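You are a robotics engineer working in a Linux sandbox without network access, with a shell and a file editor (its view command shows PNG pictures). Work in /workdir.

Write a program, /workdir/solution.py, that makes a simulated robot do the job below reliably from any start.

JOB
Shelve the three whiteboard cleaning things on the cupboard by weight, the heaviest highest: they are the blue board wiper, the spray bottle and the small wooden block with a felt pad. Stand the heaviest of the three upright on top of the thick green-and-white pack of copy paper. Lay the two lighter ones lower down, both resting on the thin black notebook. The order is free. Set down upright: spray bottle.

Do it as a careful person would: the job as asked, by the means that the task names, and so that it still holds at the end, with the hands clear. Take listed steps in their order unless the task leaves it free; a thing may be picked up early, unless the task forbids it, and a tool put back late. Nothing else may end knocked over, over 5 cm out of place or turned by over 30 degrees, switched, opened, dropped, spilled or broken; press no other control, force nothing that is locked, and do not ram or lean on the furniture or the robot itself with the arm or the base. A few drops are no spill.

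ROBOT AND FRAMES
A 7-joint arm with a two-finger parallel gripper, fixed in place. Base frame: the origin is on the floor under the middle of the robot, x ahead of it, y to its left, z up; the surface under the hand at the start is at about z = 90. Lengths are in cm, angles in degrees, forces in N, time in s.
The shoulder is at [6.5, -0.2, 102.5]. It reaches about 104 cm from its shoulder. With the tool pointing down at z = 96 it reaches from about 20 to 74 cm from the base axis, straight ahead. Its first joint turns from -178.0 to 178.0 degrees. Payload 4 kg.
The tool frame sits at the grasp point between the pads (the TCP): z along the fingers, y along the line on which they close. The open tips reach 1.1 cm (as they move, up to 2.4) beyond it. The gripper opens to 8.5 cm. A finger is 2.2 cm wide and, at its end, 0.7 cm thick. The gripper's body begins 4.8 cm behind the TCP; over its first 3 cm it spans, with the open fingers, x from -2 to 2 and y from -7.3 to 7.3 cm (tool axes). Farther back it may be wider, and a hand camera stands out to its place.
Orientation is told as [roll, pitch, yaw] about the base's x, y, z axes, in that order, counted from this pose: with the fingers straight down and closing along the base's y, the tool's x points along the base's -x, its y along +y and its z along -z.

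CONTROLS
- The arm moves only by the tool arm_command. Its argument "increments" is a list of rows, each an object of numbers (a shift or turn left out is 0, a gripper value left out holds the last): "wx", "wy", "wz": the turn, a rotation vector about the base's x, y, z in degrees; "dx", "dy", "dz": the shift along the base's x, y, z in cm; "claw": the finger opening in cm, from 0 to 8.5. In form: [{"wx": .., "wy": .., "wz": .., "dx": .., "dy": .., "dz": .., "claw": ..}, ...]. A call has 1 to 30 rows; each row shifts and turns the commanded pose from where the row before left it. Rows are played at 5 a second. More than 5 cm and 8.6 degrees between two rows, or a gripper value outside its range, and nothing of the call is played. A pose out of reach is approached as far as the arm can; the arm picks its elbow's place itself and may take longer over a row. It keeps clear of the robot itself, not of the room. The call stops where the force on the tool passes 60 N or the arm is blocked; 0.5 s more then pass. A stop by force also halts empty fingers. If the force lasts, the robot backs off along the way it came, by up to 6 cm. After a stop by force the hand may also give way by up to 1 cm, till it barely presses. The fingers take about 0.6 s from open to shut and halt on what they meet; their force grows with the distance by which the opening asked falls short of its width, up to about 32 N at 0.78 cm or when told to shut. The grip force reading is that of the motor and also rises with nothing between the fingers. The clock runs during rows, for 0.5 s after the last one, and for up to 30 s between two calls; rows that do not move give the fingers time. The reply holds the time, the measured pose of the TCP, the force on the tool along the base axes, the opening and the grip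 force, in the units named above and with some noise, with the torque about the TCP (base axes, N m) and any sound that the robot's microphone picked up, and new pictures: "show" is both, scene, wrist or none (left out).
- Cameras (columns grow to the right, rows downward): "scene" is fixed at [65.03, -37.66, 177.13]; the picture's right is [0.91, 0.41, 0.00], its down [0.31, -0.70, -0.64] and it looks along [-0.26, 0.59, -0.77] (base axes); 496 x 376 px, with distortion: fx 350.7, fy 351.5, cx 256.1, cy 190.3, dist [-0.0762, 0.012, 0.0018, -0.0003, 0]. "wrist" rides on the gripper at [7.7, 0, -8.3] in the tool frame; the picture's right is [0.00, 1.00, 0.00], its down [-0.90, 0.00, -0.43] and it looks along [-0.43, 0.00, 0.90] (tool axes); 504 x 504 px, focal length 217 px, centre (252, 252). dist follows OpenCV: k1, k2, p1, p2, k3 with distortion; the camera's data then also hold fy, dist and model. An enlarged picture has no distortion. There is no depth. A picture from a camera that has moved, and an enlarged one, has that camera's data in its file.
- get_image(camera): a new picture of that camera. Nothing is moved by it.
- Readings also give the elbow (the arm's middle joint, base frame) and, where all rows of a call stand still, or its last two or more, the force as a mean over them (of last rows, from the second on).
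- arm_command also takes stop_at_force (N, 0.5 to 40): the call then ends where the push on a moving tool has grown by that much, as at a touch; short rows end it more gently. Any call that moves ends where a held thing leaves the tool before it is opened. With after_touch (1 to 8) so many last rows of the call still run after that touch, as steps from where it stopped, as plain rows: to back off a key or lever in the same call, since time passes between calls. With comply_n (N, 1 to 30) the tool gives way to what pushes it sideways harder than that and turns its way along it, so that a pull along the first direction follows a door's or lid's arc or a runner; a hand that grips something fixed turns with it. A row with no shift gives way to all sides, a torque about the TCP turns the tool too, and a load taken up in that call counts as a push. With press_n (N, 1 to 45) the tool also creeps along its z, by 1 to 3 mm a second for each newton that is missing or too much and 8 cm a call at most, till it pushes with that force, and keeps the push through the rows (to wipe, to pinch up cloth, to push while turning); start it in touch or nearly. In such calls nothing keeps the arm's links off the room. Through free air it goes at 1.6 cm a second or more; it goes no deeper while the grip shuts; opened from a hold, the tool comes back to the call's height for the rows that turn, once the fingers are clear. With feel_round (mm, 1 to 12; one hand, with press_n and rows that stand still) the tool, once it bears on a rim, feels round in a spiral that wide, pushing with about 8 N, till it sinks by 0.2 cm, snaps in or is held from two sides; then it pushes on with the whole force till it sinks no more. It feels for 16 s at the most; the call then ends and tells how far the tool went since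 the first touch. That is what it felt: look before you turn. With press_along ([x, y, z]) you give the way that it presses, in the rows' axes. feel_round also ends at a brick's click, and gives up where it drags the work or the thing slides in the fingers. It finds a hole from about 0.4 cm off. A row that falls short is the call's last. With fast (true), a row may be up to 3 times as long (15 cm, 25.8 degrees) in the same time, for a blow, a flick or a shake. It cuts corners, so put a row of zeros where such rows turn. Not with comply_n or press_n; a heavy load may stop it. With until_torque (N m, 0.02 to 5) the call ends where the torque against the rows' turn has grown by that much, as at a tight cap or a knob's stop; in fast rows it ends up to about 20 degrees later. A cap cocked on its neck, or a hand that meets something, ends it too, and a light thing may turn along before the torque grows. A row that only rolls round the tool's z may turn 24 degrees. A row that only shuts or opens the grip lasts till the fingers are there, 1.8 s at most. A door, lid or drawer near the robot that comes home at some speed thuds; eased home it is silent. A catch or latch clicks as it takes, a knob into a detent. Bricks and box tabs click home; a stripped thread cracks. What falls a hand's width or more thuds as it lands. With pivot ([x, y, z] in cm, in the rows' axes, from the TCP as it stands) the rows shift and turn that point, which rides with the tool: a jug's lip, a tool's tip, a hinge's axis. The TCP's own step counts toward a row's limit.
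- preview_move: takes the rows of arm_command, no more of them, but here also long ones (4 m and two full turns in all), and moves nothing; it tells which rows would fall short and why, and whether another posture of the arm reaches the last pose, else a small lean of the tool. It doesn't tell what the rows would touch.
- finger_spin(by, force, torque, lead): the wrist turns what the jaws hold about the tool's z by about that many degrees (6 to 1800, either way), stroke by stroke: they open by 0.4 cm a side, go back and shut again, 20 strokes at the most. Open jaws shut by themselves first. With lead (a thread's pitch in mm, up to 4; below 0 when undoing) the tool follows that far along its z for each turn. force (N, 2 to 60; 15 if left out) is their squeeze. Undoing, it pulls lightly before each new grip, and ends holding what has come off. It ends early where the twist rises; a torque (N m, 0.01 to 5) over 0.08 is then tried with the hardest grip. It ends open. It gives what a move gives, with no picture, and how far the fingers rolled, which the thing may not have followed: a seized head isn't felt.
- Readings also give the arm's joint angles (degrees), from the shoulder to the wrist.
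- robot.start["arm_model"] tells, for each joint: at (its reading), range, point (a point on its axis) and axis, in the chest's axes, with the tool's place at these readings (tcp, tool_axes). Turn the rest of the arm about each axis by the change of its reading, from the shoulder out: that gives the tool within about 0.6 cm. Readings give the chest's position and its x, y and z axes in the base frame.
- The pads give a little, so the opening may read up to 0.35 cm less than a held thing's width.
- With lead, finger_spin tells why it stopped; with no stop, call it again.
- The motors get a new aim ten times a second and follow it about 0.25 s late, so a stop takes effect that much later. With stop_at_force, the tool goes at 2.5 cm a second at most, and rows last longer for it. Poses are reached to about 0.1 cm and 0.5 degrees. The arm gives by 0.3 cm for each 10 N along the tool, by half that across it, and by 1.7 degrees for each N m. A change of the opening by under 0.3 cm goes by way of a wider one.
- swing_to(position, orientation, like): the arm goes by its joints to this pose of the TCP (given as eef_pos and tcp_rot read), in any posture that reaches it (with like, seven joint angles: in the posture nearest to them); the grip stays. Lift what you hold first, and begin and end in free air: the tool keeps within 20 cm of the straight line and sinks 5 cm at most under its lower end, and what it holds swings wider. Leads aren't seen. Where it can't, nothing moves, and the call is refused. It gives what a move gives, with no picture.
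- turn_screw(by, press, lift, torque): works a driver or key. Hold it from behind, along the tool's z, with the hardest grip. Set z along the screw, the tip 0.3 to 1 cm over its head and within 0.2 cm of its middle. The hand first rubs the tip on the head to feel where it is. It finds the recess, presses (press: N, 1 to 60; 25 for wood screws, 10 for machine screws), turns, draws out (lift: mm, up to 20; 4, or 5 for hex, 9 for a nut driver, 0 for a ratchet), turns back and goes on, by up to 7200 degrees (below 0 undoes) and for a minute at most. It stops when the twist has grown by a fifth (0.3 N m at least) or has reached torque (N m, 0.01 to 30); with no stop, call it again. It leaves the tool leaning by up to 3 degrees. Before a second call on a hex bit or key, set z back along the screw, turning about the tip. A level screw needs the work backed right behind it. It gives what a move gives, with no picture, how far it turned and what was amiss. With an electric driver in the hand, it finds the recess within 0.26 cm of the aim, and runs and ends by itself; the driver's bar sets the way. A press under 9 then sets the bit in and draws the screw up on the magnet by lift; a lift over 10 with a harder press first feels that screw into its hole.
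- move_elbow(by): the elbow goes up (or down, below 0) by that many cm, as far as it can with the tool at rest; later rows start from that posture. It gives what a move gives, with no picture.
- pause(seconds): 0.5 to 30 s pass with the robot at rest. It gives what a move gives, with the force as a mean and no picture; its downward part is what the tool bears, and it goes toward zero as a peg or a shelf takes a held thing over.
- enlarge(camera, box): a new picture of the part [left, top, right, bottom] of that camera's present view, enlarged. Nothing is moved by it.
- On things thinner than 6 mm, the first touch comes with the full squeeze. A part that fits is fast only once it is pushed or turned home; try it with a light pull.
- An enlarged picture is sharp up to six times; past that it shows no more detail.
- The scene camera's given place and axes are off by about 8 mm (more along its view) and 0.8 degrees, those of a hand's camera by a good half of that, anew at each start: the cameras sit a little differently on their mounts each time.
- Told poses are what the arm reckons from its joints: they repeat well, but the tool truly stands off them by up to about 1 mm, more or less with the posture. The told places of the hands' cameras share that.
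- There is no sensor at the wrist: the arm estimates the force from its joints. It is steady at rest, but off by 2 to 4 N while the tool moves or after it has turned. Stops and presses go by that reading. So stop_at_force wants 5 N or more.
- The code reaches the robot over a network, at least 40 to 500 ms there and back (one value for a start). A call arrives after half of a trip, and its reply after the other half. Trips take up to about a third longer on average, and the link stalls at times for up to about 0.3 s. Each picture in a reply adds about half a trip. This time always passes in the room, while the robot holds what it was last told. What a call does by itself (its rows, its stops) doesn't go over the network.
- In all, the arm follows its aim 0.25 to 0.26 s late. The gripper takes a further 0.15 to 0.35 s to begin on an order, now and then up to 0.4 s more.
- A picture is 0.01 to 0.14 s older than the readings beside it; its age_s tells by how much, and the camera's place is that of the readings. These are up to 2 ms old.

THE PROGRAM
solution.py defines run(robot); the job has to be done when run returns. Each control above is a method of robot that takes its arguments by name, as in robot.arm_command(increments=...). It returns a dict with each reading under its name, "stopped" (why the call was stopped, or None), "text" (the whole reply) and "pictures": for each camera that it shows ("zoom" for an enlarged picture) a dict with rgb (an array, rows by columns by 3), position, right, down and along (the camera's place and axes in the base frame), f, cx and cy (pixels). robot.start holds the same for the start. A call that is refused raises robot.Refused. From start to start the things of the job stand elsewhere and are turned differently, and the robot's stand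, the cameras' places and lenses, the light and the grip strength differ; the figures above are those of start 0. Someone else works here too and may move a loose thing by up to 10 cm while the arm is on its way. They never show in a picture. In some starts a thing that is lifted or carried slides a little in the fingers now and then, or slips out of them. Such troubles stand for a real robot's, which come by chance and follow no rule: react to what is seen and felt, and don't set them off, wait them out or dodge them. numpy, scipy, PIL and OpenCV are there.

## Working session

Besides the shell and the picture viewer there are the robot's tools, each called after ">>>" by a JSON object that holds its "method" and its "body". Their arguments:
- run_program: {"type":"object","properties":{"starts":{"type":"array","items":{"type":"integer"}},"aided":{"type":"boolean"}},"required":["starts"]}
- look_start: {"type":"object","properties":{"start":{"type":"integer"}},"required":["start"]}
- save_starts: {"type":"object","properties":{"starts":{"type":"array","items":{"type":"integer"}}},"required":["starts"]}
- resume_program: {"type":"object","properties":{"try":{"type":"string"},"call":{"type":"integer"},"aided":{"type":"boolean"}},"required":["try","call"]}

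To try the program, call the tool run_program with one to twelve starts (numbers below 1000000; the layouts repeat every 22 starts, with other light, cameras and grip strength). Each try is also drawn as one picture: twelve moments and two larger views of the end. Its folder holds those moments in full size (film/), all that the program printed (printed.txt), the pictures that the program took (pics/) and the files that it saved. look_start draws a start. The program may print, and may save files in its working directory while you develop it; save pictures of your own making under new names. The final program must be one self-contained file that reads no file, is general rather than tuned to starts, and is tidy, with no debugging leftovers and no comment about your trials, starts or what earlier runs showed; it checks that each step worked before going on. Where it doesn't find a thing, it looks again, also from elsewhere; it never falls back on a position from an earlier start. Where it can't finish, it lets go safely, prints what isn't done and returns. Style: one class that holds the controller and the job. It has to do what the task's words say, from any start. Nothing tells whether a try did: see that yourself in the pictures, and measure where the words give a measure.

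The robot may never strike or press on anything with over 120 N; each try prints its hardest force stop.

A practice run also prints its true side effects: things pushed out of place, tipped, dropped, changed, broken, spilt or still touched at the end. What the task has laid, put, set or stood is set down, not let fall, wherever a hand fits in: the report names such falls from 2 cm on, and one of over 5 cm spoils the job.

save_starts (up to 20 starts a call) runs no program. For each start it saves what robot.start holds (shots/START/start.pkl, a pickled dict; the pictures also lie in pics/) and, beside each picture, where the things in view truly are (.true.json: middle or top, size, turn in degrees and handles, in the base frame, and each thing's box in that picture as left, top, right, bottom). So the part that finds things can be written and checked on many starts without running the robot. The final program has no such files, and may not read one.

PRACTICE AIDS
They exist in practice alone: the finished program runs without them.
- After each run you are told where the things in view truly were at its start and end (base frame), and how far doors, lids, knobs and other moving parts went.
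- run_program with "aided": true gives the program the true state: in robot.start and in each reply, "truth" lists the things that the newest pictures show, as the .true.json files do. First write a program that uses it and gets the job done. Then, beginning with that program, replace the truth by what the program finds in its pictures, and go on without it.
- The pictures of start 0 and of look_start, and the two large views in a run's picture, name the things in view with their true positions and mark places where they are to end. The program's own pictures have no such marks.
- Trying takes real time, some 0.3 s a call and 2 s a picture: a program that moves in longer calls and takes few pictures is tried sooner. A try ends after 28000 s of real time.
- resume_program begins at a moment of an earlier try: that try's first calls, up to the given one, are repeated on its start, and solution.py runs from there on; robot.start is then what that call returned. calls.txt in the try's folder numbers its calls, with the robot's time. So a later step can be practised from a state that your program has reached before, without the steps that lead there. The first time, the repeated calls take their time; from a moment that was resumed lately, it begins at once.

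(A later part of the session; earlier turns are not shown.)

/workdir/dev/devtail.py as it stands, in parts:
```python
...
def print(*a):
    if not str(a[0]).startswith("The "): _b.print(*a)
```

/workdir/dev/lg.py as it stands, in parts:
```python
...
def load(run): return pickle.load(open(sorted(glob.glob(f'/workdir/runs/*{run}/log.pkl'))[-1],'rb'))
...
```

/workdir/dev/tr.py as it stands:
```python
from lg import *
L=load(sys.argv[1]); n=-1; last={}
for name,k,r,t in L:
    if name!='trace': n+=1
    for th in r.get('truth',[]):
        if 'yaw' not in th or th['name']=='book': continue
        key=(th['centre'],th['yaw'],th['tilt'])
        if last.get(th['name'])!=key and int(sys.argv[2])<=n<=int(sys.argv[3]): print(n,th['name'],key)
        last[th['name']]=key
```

```bash
cd /workdir; sed -n 262,281p src/p3_plan.py; sed -n 1,36p src/p1_geometry.py; cat src/p2_vision.py
```

```text
    rng = np.random.default_rng()
    spread = np.outer([0, 1, 1, 1, 0], [8, 8, 6, 25, 0, 0] if load else [8, 8, 8, 25, 3, 12])
    for _ in range(3):
        routes = np.linspace(start, goal, 5) + np.zeros((6, 1, 1))
        routes[2:, 1], routes[2:, 3] = start, goal
        for route, height in zip(routes[1:], (26, 0, 14, 20, 28)):
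            route[1:4, 2] = np.maximum(route[1:4, 2], TOP + height)
        for size in (1.5, 1.2, 1, 0.8, 0.6, 0.5, 0.4, 0.3, 0.2, 0.15, 0.1):
            noise = size * spread * rng.normal(size=(42, 5, 6)) * (rng.random((42, 5, 1)) < 0.6)
            routes = np.vstack([routes, np.repeat(routes, 7, axis=0) + noise])
            routes = routes[np.unique(judge(routes, 8)[0], return_index=True)[1][:6]]
        choices = [routes[0][[0, *kept, 4]] for count in range(4) for kept in combinations((1, 2, 3), count)]
        verdicts = [judge(route[None], 120 // (len(route) - 1)) for route in choices]
        costs = [cost[0] * (1 + 0.03 * len(route)) if fit[0] else np.inf
                 for route, (cost, fit, _) in zip(choices, verdicts)]
        if min(costs) < np.inf:
            return choices[np.argmin(costs)]
    return None


"""Shelves the whiteboard cleaning things by weight.

The spray bottle is stood on the pack of copy paper; the board wiper and the felt block are laid
on the notebook. Things are found by fitting coloured shape models to pictures of the hand camera,
which is calibrated on the grain of the cupboard top. Grips and paths are checked against what was
found, and each step is verified before the next.

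Lengths are in cm and angles in degrees. A "place" is a 4 x 4 rigid transform. A "pose" of the tool
is [x, y, z, yaw, roll, tilt]: the camera's side faces yaw, roll leans the tool sideways, and tilt
swings the fingers about their closing axis, from straight down toward the camera's side.
"""
from collections import namedtuple
from functools import lru_cache, reduce
from itertools import combinations, permutations, product

import cv2
import numpy as np
from scipy.optimize import least_squares
from scipy.spatial.transform import Rotation

TOP = 90.0
BOTTLE, WIPER, BLOCK = "spray bottle", "board wiper", "felt block"
PACK, NOTEBOOK = "pack of copy paper", "notebook"
BOOKS, GLUE = "books", "glue stick"
SHELF = {BOTTLE: PACK, WIPER: NOTEBOOK, BLOCK: NOTEBOOK}
WOOD, AMBER, TEAL, BLUE, GREEN, RED, PALE, BLACK, PATTERN = range(9)

SHOULDER = np.array([6.0, 0.0, 102.5])
UPPER_ARM, FOREARM, WRIST_TO_TCP = 42.1, 31.4, 30.95
OPEN = 8.5

Box = namedtuple("Box", "place half rounding")
Skin = namedtuple("Skin", "points areas colours")
Model = namedtuple("Model", "skin sketch parts hull rests period overhangs")
View = namedtuple("View", "place focal centre evidence depth", defaults=[None])

# ------------------------------------------------------------------------------------------ vision

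PRESENT, DOUBT, ABSENT, IN_VIEW, SAME = 0.1, 0.05, -0.3, 0.35, 0.7
LEVELS = 8000  # Views keep their evidence as small integers, so many to the unit.

# Mean evidence (-1 to 1), the number of whole views it rests on, and evidence summed over solid angle.
Agreement = namedtuple("Agreement", "mean seen total")


def log_colours(rgb):
    """Per pixel: log(red / green), log(blue / green) and log(brightness)."""
    logs = np.log(cv2.GaussianBlur(rgb.astype(np.float32), (0, 0), 0.9) + 4)
    return np.dstack([logs[..., 0] - logs[..., 1], logs[..., 2] - logs[..., 1], logs.max(2)])


def wood_colour(pictures):
    """The log colour of the cupboard, the reddest large surface in view; other colours are told from it."""
    pixels = np.vstack([log_colours(picture["rgb"])[::3, ::3].reshape(-1, 3) for picture in pictures])
    pixels = pixels[(pixels[:, 2] > np.percentile(pixels[:, 2], 40)) & (np.abs(pixels[:, 0]) < 0.55)]
    wood = np.percentile(pixels, 93, axis=0)
    for _ in range(3):
        wood = np.median(pixels[np.abs(pixels[:, 0] - wood[0]) < 0.07], axis=0)
    return wood


def colour_evidence(rgb, wood, scale):
    """For each colour a map: +1 where a pixel has it, -1 where not, DOUBT where shade or glare may hide it.

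    The felt block differs little from the cupboard, so it is also compared with the wood right round it;
    scale is the number of pixels to a cm there. The last map holds the fine pattern of light and dark.
    """
    def above(value, softness):
        return np.clip(value / softness, -1, 1)

    def every(*tests):
        return np.min(tests, axis=0)

    red, blue, light = np.moveaxis(log_colours(rgb) - wood.astype(np.float32), 2, 0)
    bare = (np.abs(red) < 0.06) & (np.abs(blue) < 0.06) & (light > -0.7)
    if bare.mean() > 0.03:
        light = light - np.median(light[bare])
    cool, bluish = -0.2 - red, blue - 0.22
    strength, hue = np.hypot(cool, bluish), np.degrees(np.arctan2(bluish, cool))
    woody = every(above(red + 0.09, 0.04), above(0.3 - red, 0.1), above(light + 1.0, 0.2))
    yellow = np.clip(cv2.GaussianBlur(0.2 * light + 0.12 * red - blue, (0, 0), 1.0), -0.15, 0.25)
    around = cv2.GaussianBlur(np.where(woody > 0, yellow, -0.03), (0, 0), 1.5 * scale)
    pattern = cv2.GaussianBlur(light, (0, 0), 0.15 * scale) - cv2.GaussianBlur(light, (0, 0), 0.6 * scale)

    def vivid(low, high):
        within = (high - low) / 2 - np.abs(wrap(hue - (low + high) / 2))
        return every(above(strength - 0.27, 0.12), np.maximum(above(within, 6), DOUBT), above(within + 20, 6), -woody)

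    def grey(tint, shade):
        return every(above(tint - strength, 0.08), np.maximum(above(shade, 0.2), DOUBT), -woody)

    return [woody, every(woody, above(yellow - 0.5 * around - 0.052, 0.06)), vivid(-17, 35), vivid(35, 90),
            vivid(-75, -17), vivid(150, 215), grey(0.22, light + 0.65), grey(0.28, -0.5 - light), pattern]


def camera_place(picture):
    return make_place(picture["position"], np.column_stack([picture["right"], picture["down"], picture["along"]]))


def project(view, points):
    """Pixel coordinates of points; what is not ahead of the camera lands far outside the picture."""
    local = (points - view.place[:3, 3]) @ view.place[:3, :3]
    return view.centre + view.focal * local[..., :2] / np.maximum(local[..., 2:], 0.05)


def rays_through(view, pixels):
    return np.column_stack([(pixels - view.centre) / view.focal, np.ones(len(pixels))]) @ view.place[:3, :3].T


def on_top(view, pixels):
    """Where the rays through pixels meet the cupboard top."""
    rays = rays_through(view, pixels)
    return view.place[:3, 3] + rays * (TOP - view.place[2, 3]) / rays[:, 2:]


def silhouette(view, point_sets, margin):
    """The pixels within a margin of the convex hull of any of the sets of points."""
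    mask = np.zeros(view.evidence.shape[1:], np.uint8)
    for points in point_sets:
        outline = cv2.convexHull(np.clip(project(view, points), -9999, 9999).astype(np.int32))
        cv2.fillConvexPoly(mask, outline, 1)
        cv2.polylines(mask, [outline], True, 1, 2 * margin)
    return mask > 0


def make_view(picture, tool, opening, wood, mount=np.eye(4)):
    """A picture's camera and colour evidence, which is zero on the hand and on the picture's rim."""
    layers = colour_evidence(picture["rgb"], wood, picture["f"] / max(picture["position"][2] - TOP, 10))
    evidence = np.array([np.int16(LEVELS * cv2.GaussianBlur(layer, (0, 0), 1.2)) for layer in layers])
    view = View(camera_place(picture) @ mount, picture["f"], np.array([picture["cx"], picture["cy"]]) - 0.5, evidence)
    evidence[:, silhouette(view, [apply(tool, points) for points in hand_outlines(opening)], 6)] = 0
    evidence[:, [0, -1]] = evidence[:, :, [0, -1]] = 0
    return view


def screened(view, boxes):
    """The view with the depths, at every third pixel, beyond which the boxes hide things from it."""
    _, height, width = view.evidence.shape
    rows, columns = range(1, height, 3), range(1, width, 3)
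    depth = first_hit(view.place[:3, 3], rays_through(view, grid(rows, columns)[:, ::-1]), boxes, 0.4)
    return view._replace(depth=depth.reshape(len(rows), -1))


def look_up(view, points, colours):
    """The evidence for the colours at points (m, n, 3); zero where they are hidden."""
    _, height, width = view.evidence.shape
    pixels = np.clip(project(view, points), 0, [width - 1, height - 1]).astype(np.float32)
    rows = pixels[..., 1] + np.float32(height) * np.float32(colours)
    values = cv2.remap(view.evidence.reshape(-1, width), pixels[..., 0], rows, cv2.INTER_LINEAR)
    if view.depth is not None:
        ahead = (points - view.place[:3, 3]) @ view.place[:3, 2]
        values *= ahead < cv2.remap(view.depth, (pixels - 1) / 3, None, cv2.INTER_NEAREST)
    return values / np.float32(LEVELS)


def discount_room(view, cupboard):
    """Walls and the robot's stand are pale or black too, so these colours count only before the cupboard."""
    _, height, width = view.evidence.shape
    spots = on_top(view, grid(range(height), range(width))[:, ::-1])
    beyond = (distance(spots, cupboard) > 0.5).reshape(height, width)
    for layer in (view.evidence[PALE], view.evidence[BLACK]):
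        layer[beyond] = np.minimum(layer[beyond], DOUBT * LEVELS)


def unexplained(view, places):
    """The view without the evidence that the things at known places account for."""
    evidence = view.evidence.copy()
    for name, place in places.items():
        covered = silhouette(view, map(corners, placed(place, MODELS[name].parts)), 2)
        for colour in set(MODELS[name].skin.colours):
            evidence[colour][covered] = np.minimum(evidence[colour][covered], DOUBT * LEVELS)
    return view._replace(evidence=evidence)


def find_cupboard(views):
    """The cupboard as a box with y toward the wall behind it, or None."""
    axis = np.arange(-110, 110, 0.5)
    plane = grid(axis, axis, [TOP]).reshape(len(axis), len(axis), 3)
    wood = sum(np.sign(look_up(view, plane, WOOD)) for view in views) >= (2 if len(views) > 3 else 1)
    wood = cv2.morphologyEx(wood.astype(np.uint8), cv2.MORPH_OPEN, np.ones((4, 4), np.uint8))
    count, labels, stats, _ = cv2.connectedComponentsWithStats(cv2.dilate(wood, np.ones((7, 7), np.uint8)))
    if count < 2:
        return None
    spots = plane[(labels == 1 + stats[1:, cv2.CC_STAT_AREA].argmax()) & (wood > 0)]
    centre, size, yaw = cv2.minAreaRect(spots[:, :2].astype(np.float32))
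    place = level_place((*centre, TOP / 2), yaw + (90 if size[1] > size[0] else 0))
    if place[:2, 1] @ place[:2, 3] < 0:
        place = place @ level_place((0, 0, 0), 180)
    return Box(place, np.array([max(size), min(size), TOP]) / 2, 0.0)


def grain_matches(pictures, views, cupboard):
    """Pixels that show the same spot of the wood's grain: (view, pixels, other view, its pixels)."""
    cell, patch, slack = 0.2, 15, 14
    xs, ys = (np.arange(-half - 2, half + 2, cell) for half in cupboard.half[:2])
    plane = apply(cupboard.place, grid(xs, ys, cupboard.half[2:])).reshape(len(xs), len(ys), 3)
    grains, usable = [], []
    for picture, view in zip(pictures, views):
        light = np.log(picture["rgb"].mean(2, dtype=np.float32) + 4)
        flat = cv2.remap(light, project(view, plane).astype(np.float32), None, cv2.INTER_LINEAR)
        grains.append(cv2.GaussianBlur(flat, (0, 0), 1.2) - cv2.GaussianBlur(flat, (0, 0), 3))
        bare = (look_up(view, plane, WOOD) > 0.05).astype(np.uint8)
        usable.append(cv2.erode(bare, np.ones((2 * patch + 9, 2 * patch + 9), np.uint8)) > 0)
    wide, matches = patch + slack, []
    for i, j in combinations(range(len(views)), 2):
        spots = []
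        for r, c in product(range(wide, len(xs) - wide, 12), range(wide, len(ys) - wide, 12)):
            if not (usable[i][r, c] and usable[j][r, c]):
                continue
            likeness = cv2.matchTemplate(grains[j][r - wide:r + wide + 1, c - wide:c + wide + 1],
                                         grains[i][r - patch:r + patch + 1, c - patch:c + patch + 1],
                                         cv2.TM_CCOEFF_NORMED)
            a, b = np.unravel_index(likeness.argmax(), likeness.shape)
            if likeness[a, b] > 0.6 and min(a, b) > 0 and max(a, b) < 2 * slack:
                before, peak, after = np.array([likeness[a - 1:a + 2, b], likeness[a, b - 1:b + 2]]).T
                shift = np.array([a, b]) - slack + (after - before) / (4 * peak - 2 * before - 2 * after + 1e-9)
                spots.append((plane[r, c], plane[r, c] + cupboard.place[:3, :2] @ shift * cell))
        if spots:
            here, there = np.swapaxes(spots, 0, 1)
            matches.append((views[i], project(views[i], here), views[j], project(views[j], there)))
    return matches


def fit_mount(matches):
    """How the camera sits on its mount: the correction under which the matches agree best."""
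    def mount(values):
        return make_place(values[:3], euler("xyz", values[3:]))

    def misfits(values):
        def spots(view, pixels):
            return on_top(view._replace(place=view.place @ mount(values)), pixels)[:, :2]

        return np.concatenate([(spots(a, p) - spots(b, q)).ravel() for a, p, b, q in matches] + [0.1 * values])

    rough = least_squares(misfits, np.zeros(6), loss="soft_l1", f_scale=0.1).x
    return mount(least_squares(misfits, rough, loss="cauchy", f_scale=0.1).x)


def facing(view, places, skin):
    """A skin's points at each of the places, and the solid angle under which the camera sees each."""
    eyes = np.einsum("mi,mij->mj", view.place[:3, 3] - places[:, :3, 3], places[:, :3, :3])
    square = (eyes ** 2).sum(1)[:, None] - 2 * eyes @ skin.points.T + (skin.points ** 2).sum(1)
    toward = eyes @ skin.areas.T - (skin.points * skin.areas).sum(1)
    return apply(places, skin.points), np.maximum(toward, 0) / (square * np.sqrt(square))


def likeliest(model, places, views, count):
    """The few distinct places, out of many, at which the model's sketch suits the views best."""
    scores = np.zeros(len(places))
    for view, some in product(views, np.array_split(np.arange(len(places)), len(places) // 1000 + 1)):
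        points, weights = facing(view, places[some], model.sketch)
        score = (look_up(view, points, model.sketch.colours) * weights).sum(1) / (weights.sum(1) + 1e-12)
        scores[some] += np.maximum(score, -0.3)
    best = []
    for _ in range(count):
        best.append(places[scores.argmax()])
        near = length(places[:, :3, 3] - best[-1][:3, 3]) < 3.5
        scores[near & (np.abs(places[:, :3, :3] - best[-1][:3, :3]).max((1, 2)) < 0.6)] = -np.inf
    return best


def exposed(model, place, view):
    """The model's skin without the points that its own overhangs hide from the view."""
    eye = view.place[:3, 3]
    seen = first_hit(eye, apply(place, model.skin.points) - eye, placed(place, model.overhangs), -0.05) > 1
    return Skin(*(values[seen] for values in model.skin))


def agreement(model, place, views):
    """How well the views bear out that a thing is at a place."""
    evidence = seen = total = 0.0
    for view in views:
        skin = exposed(model, place, view)
        points, weights = facing(view, place[None], skin)
        shares = weights / (facing(view, place[None], model.skin)[1].sum() + 1e-12)
        values = look_up(view, points, skin.colours)
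        evidence += (values * shares).sum()
        seen += shares[values != 0].sum()
        total += (values * weights).sum()
    return Agreement(evidence / max(seen, 1e-6), seen, total)


def sameness(model, place, views):
    """How alike (-1 to 1) two views show the pattern of light and dark on a thing at a place."""
    patterns = []
    for view in views:
        points, weights = facing(view, place[None], model.skin)
        patterns.append(look_up(view, points, PATTERN)[0] * (weights[0] > 0))
    a, b = np.array(patterns)[:, np.all(patterns, axis=0)]
    return a @ b / (length(a) * length(b) + 1e-9) if len(a) > 100 else 0.0


def refine(model, place, views, tumbled=False):
    """The best place near the given one. Only a tumbled thing may change its height and its lean."""
    rng = np.random.default_rng(0)
    radius = length(model.hull.half[:2] if upright(place) else model.hull.half)
    scale, tries = ([1, 1, 1, 5, 5, 12], 120) if tumbled else ([1, 1, 0, 0, 0, 70 / radius], 30)
    for steps in ((1.2, 1.0, 0.7, 0.5, 0.4), (0.4, 0.3, 0.2, 0.12, 0.07, 0.04)):
        skins = [(view, exposed(model, place, view)) for view in views]
        for step in np.repeat(steps, 1 + tumbled):
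            moves = np.vstack([np.zeros(6), rng.uniform(-step, step, (tries, 6))]) * scale
            pivot = place @ model.hull.place if tumbled else make_place((place @ model.hull.place)[:3, 3])
            places = pivot @ make_place(moves[:, :3], euler("xyz", moves[:, 3:])) @ np.linalg.inv(pivot) @ place
            scores = np.zeros(len(places))
            for view, skin in skins:
                points, weights = facing(view, places, skin)
                scores += (look_up(view, points, skin.colours) * weights).sum(1)
            place = places[scores.argmax()]
    return place


def swung_seat(tool, seat, view):
    """The bottle's place in the hand, as it may have swung about the pads; only a view of its body tells that."""
    swing, slide = grid(range(-30, 31, 2), [-0.5, 0, 0.5]).T
    turns = make_place((0, 0, 1), euler("xyz", np.outer(swing, [0, 1, 0]))) @ make_place((0, 0, -1))
    skin = exposed(MODELS[BOTTLE], tool @ seat, view)
    points, weights = facing(view, tool @ turns @ seat @ make_place(np.outer(slide, [0, 0, 1])), skin)
    scores = (look_up(view, points, skin.colours) * weights).sum(1)
    return turns[scores.argmax()] @ seat if scores.max() > 0.22 else seat


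def moved_by(name, place, other):
    """The farthest that any corner of a thing has moved between two places."""
    points = corners(MODELS[name].hull) * (MODELS[name].period > 1)
    return length(apply(place, points) - apply(other, points)).max()


def support(points, known):
    """The height of the surface below each of the points."""
    heights = np.full(len(points), TOP)
    for name in filter(known.__contains__, (NOTEBOOK, PACK, WIPER)):
        half = MODELS[name].hull.half
        above = (np.abs(apply(np.linalg.inv(known[name]), points)[:, :2]) < half[:2]).all(1)
        heights[above & upright(known[name])] = known[name][2, 3] + 2 * half[2]
    return heights


def locate(name, rests, region, views, known):
    """Where in a region the views show a thing, lying in one of the given ways; None if nowhere."""
    model, others = MODELS[name], solids(known)
    views = [unexplained(view, known) for view in views]

    def merit(place):
        fit = agreement(model, place, views)
        return fit.total * (1.15 if upright(place) else 1) if fit.mean > PRESENT and fit.seen > IN_VIEW else -1

    step = np.clip(0.7 * model.hull.half[:2].min(), 1, 3)
    spots = grid(*(np.arange(-half, half, step) for half in region.half[:2]), [0], range(0, model.period, 20))
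    level = level_place(apply(region.place, spots[:, :3]) * [1, 1, 0], spots[:, 3])
    fits = []
    for rest in rests:
        places = level @ rest
        middles = apply(places, model.parts[-1].place[None, :3, 3])[:, 0]
        heights = support(middles, known if name in SHELF else {})
        places[:, 2, 3] += heights
        middles[:, 2] += heights
        free = np.all([distance(middles, part) > model.hull.half.min() - 1 for part in others + ROBOT_BODY], axis=0)
        place = max((refine(model, place, views) for place in likeliest(model, places[free], views, 4)), key=merit)
        place = max(place, refine(model, place @ level_place((0, 0, 0), 180), views), key=merit)
        if name == BOTTLE and not upright(place) and len(views) > 2 and merit(place) > 0:
            # A fallen bottle may lean on anything, which takes several views to tell.
            place = refine(model, place, views, tumbled=True)
        fits.append(place)
    best = max(fits, key=merit)
    return best if merit(best) > 0 else None
```

```bash
cd /workdir; ls runs | tail -20; python3 dev/lg.py 025_start234 155 168; cat dev/build.py
```

```text
021_start191
021_start204
021_start59
022_start138
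022_start59
023_start110
024_start225
024_start226
024_start227
024_start228
024_start229
024_start230
024_start232
024_start233
024_start234
024_start235
024_start236
024_start237
025_start225
025_start234
155 get_image 
156 arm_c 5 G t307 [17.9 32.1 95.  48.3 -0.1 10. ] w 8.53 fz 0.3 
157 get_image 
158 arm_c 6 G t309 [18.2 32.5 92.5 48.2 -0.1 10. ] w 8.53 fz -0.3 
159 get_image 
160 arm_c 2 claw t312 [18.2 32.5 92.5 47.9 -0.1 10.1] w 4.73 fz -0.3 
161 arm_c 7  t314 [18.2 32.4 96.1 47.9 -0.1 10. ] w 4.73 fz -1.5 
162 get_image 
   release felt block [ 40.2  28.5  93.9 -19.6   0.   10. ] [ 6.7  4.7 -0.3]
163 arm_c 24  t320 [ 40.3  28.6  97.9 -19.5   0.2  10.2] w 4.68 fz 9.9 
164 get_image 
   release felt block [ 39.8  28.   93.9 -34.6   0.   10. ] [ 6.7  4.7 -0.2]
165 arm_c 5  t322 [ 40.1  28.2  98.  -34.4   0.8  10.3] w 4.68 fz 7.1 
166 get_image 
167 arm_c 24 G t324 [ 40.   28.1  97.9 -34.5   0.2  10.2] w 4.68 fz 0.5 stopped in row 3: the force on the tool changed by as much a
168 arm_c 27 G t325 [ 39.9  28.1  97.9 -34.4   0.4  10.1] w 4.68 fz 0.2 stopped in row 3: the force on the tool changed by as much a
import glob,sys
src='\n\n\n'.join(open(f).read().strip('\n') for f in sorted(glob.glob('/workdir/src/p*.py')))+'\n'
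if 'final' in sys.argv: src=''.join(l for l in src.splitlines(True) if not l.rstrip().endswith('# DEV'))
else:
    src+=open('/workdir/dev/devtail.py').read()
    for a in sys.argv[1:]: src+=open(a).read()
open('/workdir/solution.py','w').write(src); compile(src,'solution.py','exec'); print(len(src.splitlines()),'lines')
```

```bash
cd /workdir; cat dev/devtail.py; cat dev/lg.py; cat dev/show.py; cat dev/slide.py; python3 dev/lg.py 025_start234 160 165 -v | cut -c1-900
```

```text
import pickle as _pickle, time as _time, traceback as _tb
class _Proxy:
    def __init__(s, robot):
        s._r = robot; s.start = robot.start; s.Refused = robot.Refused; s.log = [("start", {}, dict(robot.start), 0)]
    def __getattr__(s, name):
        def call(**k):
            try: r = getattr(s._r, name)(**k)
            except s._r.Refused as e:
                s.log.append((name, k, {"refused": str(e)}, _time.process_time())); raise
            s.log.append((name, k, dict(r), _time.process_time())); return r
        return call
def _plain(x):
    return tuple(_plain(y) for y in x) if isinstance(x, tuple) else x
def _trace(self, *a):
    self.robot.log.append(("trace", _plain(a), {"places": {k: v.copy() for k, v in self.places.items()}, "lost": set(self.lost), "load": _plain(self.load), "mount": self.mount, "wood": self.wood, "cupboard": _plain(self.cupboard)}, _time.process_time()))
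Shelver.trace = _trace
def run(robot):
    p = _Proxy(robot); s = Shelver(p)
    try:
        if "_hook" in globals(): _hook(s)
        s.work()
    except Exception: print(_tb.format_exc()[-1500:])
    finally:
        s.trace("end"); _pickle.dump(p.log, open("log.pkl", "wb"))
import builtins as _b
def print(*a):
    if not str(a[0]).startswith("The "): _b.print(*a)
from common import *
def load(run): return pickle.load(open(sorted(glob.glob(f'/workdir/runs/*{run}/log.pkl'))[-1],'rb'))
def toolof(r): return make_place(r["eef_pos"], euler("xyz", r["tcp_rot"]) * [-1, 1, -1])
if __name__=='__main__':
  L=load(sys.argv[1]); lo,hi=(int(sys.argv[2]),int(sys.argv[3])) if len(sys.argv)>3 else (0,9999); n=-1; conf=''; T={}; full='-v' in sys.argv
  for name,k,r,t in L:
    if name!='trace': n+=1
    if 'truth' in r: T.update(truth_places(r['truth']))
    if not lo<=n<=hi: continue
    if name=='trace':
        if k[0]=='confirm': conf+=' %s %.2f>%.2f(%.1f) %.1f;'%(k[1][:4],k[2][0],k[3][0],k[2][1],k[4]); continue
    if conf and full: print('     ',conf)
    conf=''
    if name=='trace':
        if k[0]=='find': print('   find',k[1],None if k[2] is None else (k[2][:3,3],k[2][2,2].round(1),err(k[1],k[2],T[k[1]]) if k[1] in T else ''))
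        elif k[0] in('grip','release'): print('  ',k[0],k[1],k[2][0].round(1),np.round(k[2][1:],1))
        else: print('  ',*k)
    elif 'eef_pos' in r:
        inc=k.get('increments',[])
        print(n,name[:5],len(inc) or '','claw' if inc and 'claw' in inc[0] else 'G' if 'stop_at_force' in k else '','t%.0f'%r['clock'],*( ('F',r['mean force']) if name=='pause' else (tool_pose(toolof(r)).round(1),'w',r['grip_width'],'fz',r['ft_force'][2])),(r.get('stopped') or '')[:60])
    else: print(n,name[:9],r.get('refused',''))
from lg import *
from viz import label,draw,dots
def states(L):
    n=-1; out={}; S=None; pend=[]
    for name,k,r,t in L:
        if name=='trace':
            S=r
            for p in pend: out[p]=out[p][:2]+(S,)
            pend=[]; continue
        n+=1
        if 'eef_pos' in r: R=r
        if name=='get_image': out[n]=(r['pictures']['wrist'],R,S); pend.append(n)
    return out
if __name__=='__main__':
  ims=[]
  for a in sys.argv[1:]:
    if not a.isdigit(): St=states(load(a)); continue
    p,R,S=St[int(a)]; v=make_view(p,toolof(R),R['grip_width'],S['wood'],S['mount']); discount_room(v,Box(*S['cupboard']))
    im=p['rgb'].copy(); lb=label(v._replace(evidence=v.evidence/LEVELS))
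    for k,pl in S['places'].items(): draw(lb,v,k,pl)
    ims.append(np.vstack([im,lb]))
  out=np.hstack(ims); cv2.imwrite('/workdir/my/viz.png',cv2.resize(out,None,fx=min(1,1500/out.shape[1]),fy=min(1,1500/out.shape[1]),interpolation=cv2.INTER_AREA)[...,::-1])
from lg import *
out=[]
for f in sorted(sum([glob.glob(f'/workdir/runs/{a}*/log.pkl') for a in sys.argv[1:]],[])):
    L=pickle.load(open(f,'rb')); n=-1; S=None; seat0=None; row=[]; cur=None; B=None; tilt=0
    for name,k,r,t in L:
        if name=='trace':
            S=r
            if k[0]=='grip': cur=k[1]; G=k[2]
            continue
        n+=1
        if 'eef_pos' in r: R=r
        seen=[th for th in r.get('truth',[]) if th['name']=='alcohol spray bottle']
        if seen: B=seen[0]
        if name=='arm_command' and 'claw' in k['increments'][0]:
            seat0=None
            if k['increments'][0]['claw']==0 and cur==BOTTLE and B['tilt']<10 and R['grip_width']>1:
                seat0=apply(np.linalg.inv(toolof(R)),np.array([B['centre']]))[0]; ld=hold(BOTTLE,S['places'][BOTTLE],tool_pose(toolof(R)),G[2]); row.append('| %s%.0f%s'%('h' if G[2]==2.4 else 'n',G[0][5],'N' if ld.seat[0,0]>0 else 'T'))
        if name=='get_image' and seat0 is not None and R['grip_width']>1 and seen:
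            d=np.array(B['centre'])-apply(toolof(R),seat0[None])[0]
            row.append('%d:%.1f/%d'%(n,d[2],B['tilt']))
            out.append((f.split('/')[3],n,(r['pictures']['wrist'],toolof(R),R['grip_width']),S['wood'],S['mount'],S['cupboard'],tuple(ld),B,d))
    print(f.split('/')[3][:3],f.split('start')[1][:-8],*row)
pickle.dump(out,open('slide.pkl','wb')); print(len(out))
160 arm_c 2 claw t312 [18.2 32.5 92.5 47.9 -0.1 10.1] w 4.73 fz -0.3 
161 arm_c 7  t314 [18.2 32.4 96.1 47.9 -0.1 10. ] w 4.73 fz -1.5 
162 get_image 
       glue 0.54>0.55(1.0) 0.0;
   release felt block [ 40.2  28.5  93.9 -19.6   0.   10. ] [ 6.7  4.7 -0.3]
163 arm_c 24  t320 [ 40.3  28.6  97.9 -19.5   0.2  10.2] w 4.68 fz 9.9 
164 get_image 
       boar 0.13>0.81(0.9) 5.0;
   release felt block [ 39.8  28.   93.9 -34.6   0.   10. ] [ 6.7  4.7 -0.2]
165 arm_c 5  t322 [ 40.1  28.2  98.  -34.4   0.8  10.3] w 4.68 fz 7.1 
```

```bash
cd /workdir/dev; cat > gf.py <<'E'
from lg import *
# grip force while loaded
import collections
cnt=0
for f in sorted(sum([glob.glob(f'/workdir/runs/{a}*/log.pkl') for a in sys.argv[1:]],[])):
    L=pickle.load(open(f,'rb')); n=-1; shut=False; row=[]; G=[]
    for name,k,r,t in L:
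        if name=='trace': continue
        n+=1
        if name=='arm_command' and 'eef_pos' in r:
            if 'claw' in k['increments'][0]:
                shut=k['increments'][0]['claw']==0 and r['grip_width']>1
                w0=r['grip_width']; g0=r['grip_force']
                if shut: G.append(g0)
                continue
            if shut:
                cnt+=1
                if r['grip_width']<1 or 'left the tool' in (r['stopped'] or ''): shut=False; continue
                if abs(r['grip_force']-g0)>3 or abs(r['grip_width']-w0)>0.03: row.append('%d:f%.1f/%.1f w%.2f/%.2f'%(n,r['grip_force'],g0,r['grip_width'],w0)); w0=r['grip_width']
    print(f.split('/')[3],np.round(G,0)[:1],*row)
print(cnt)
E
python3 gf.py 020 022 023 024 025
```

```text
020_start110 [25.] 100:f22.8/23.3 w4.68/4.72
020_start111 [38.] 85:f35.2/38.0 w7.23/7.33 86:f34.2/38.0 w7.20/7.23
020_start112 [44.]
020_start113 [43.] 54:f38.7/42.7 w5.25/5.31 56:f39.1/42.7 w5.25/5.25 109:f39.6/39.7 w4.67/4.72
020_start114 [43.]
020_start116 [37.]
020_start121 [31.]
020_start125 [36.]
020_start138 [33.] 59:f32.6/32.4 w2.92/2.97 60:f0.5/32.4 w2.97/2.92 61:f32.4/32.4 w2.81/2.97 173:f29.2/32.1 w4.91/5.00
020_start147 [37.] 65:f34.6/36.8 w5.32/5.36 66:f33.8/36.8 w5.28/5.32
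022_start138 [33.]
022_start59 [32.]
023_start110 [24.]
024_start225 [30.]
024_start226 [41.] 88:f41.5/40.0 w3.19/3.28
024_start227 [23.] 96:f22.4/23.1 w5.25/5.28 99:f21.2/23.1 w5.21/5.25
024_start228 [29.]
024_start229 [35.]
024_start230 [33.] 96:f30.4/30.5 w4.67/4.73
024_start232 [41.]
024_start233 [24.]
024_start234 [35.]
024_start235 [41.]
024_start236 [21.]
024_start237 [21.]
025_start225 [29.] 57:f26.4/28.9 w4.96/5.04
025_start234 [34.] 161:f0.2/32.4 w4.73/4.73 163:f33.1/32.4 w4.68/4.73
633
```

```bash
cd /workdir/dev; python3 show.py 025_start234 159 162 164 166; python3 tr.py 025_start234 158 175
```

```text
160 felt cleaning block ([19.1, 33.3, 91.3], 47.0, 0)
161 felt cleaning block ([19.1, 33.3, 94.8], 48.0, 0)
162 felt cleaning block ([19.1, 33.3, 94.7], 48.0, 1)
163 felt cleaning block ([39.8, 28.8, 95.0], -19.0, 77)
163 notebook ([48.4, 31.4, 90.6], -18.0, 0)
163 board wiper ([50.3, 36.4, 92.6], -17.0, 0)
164 notebook ([48.5, 31.4, 90.6], -18.0, 0)
165 felt cleaning block ([39.6, 28.5, 95.0], -31.0, 77)
165 notebook ([48.4, 31.4, 90.6], -18.0, 0)
167 felt cleaning block ([39.5, 28.4, 95.0], -34.0, 78)
168 felt cleaning block ([39.4, 28.4, 95.0], -33.0, 78)
169 felt cleaning block ([40.0, 27.8, 94.9], -30.0, 90)
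```

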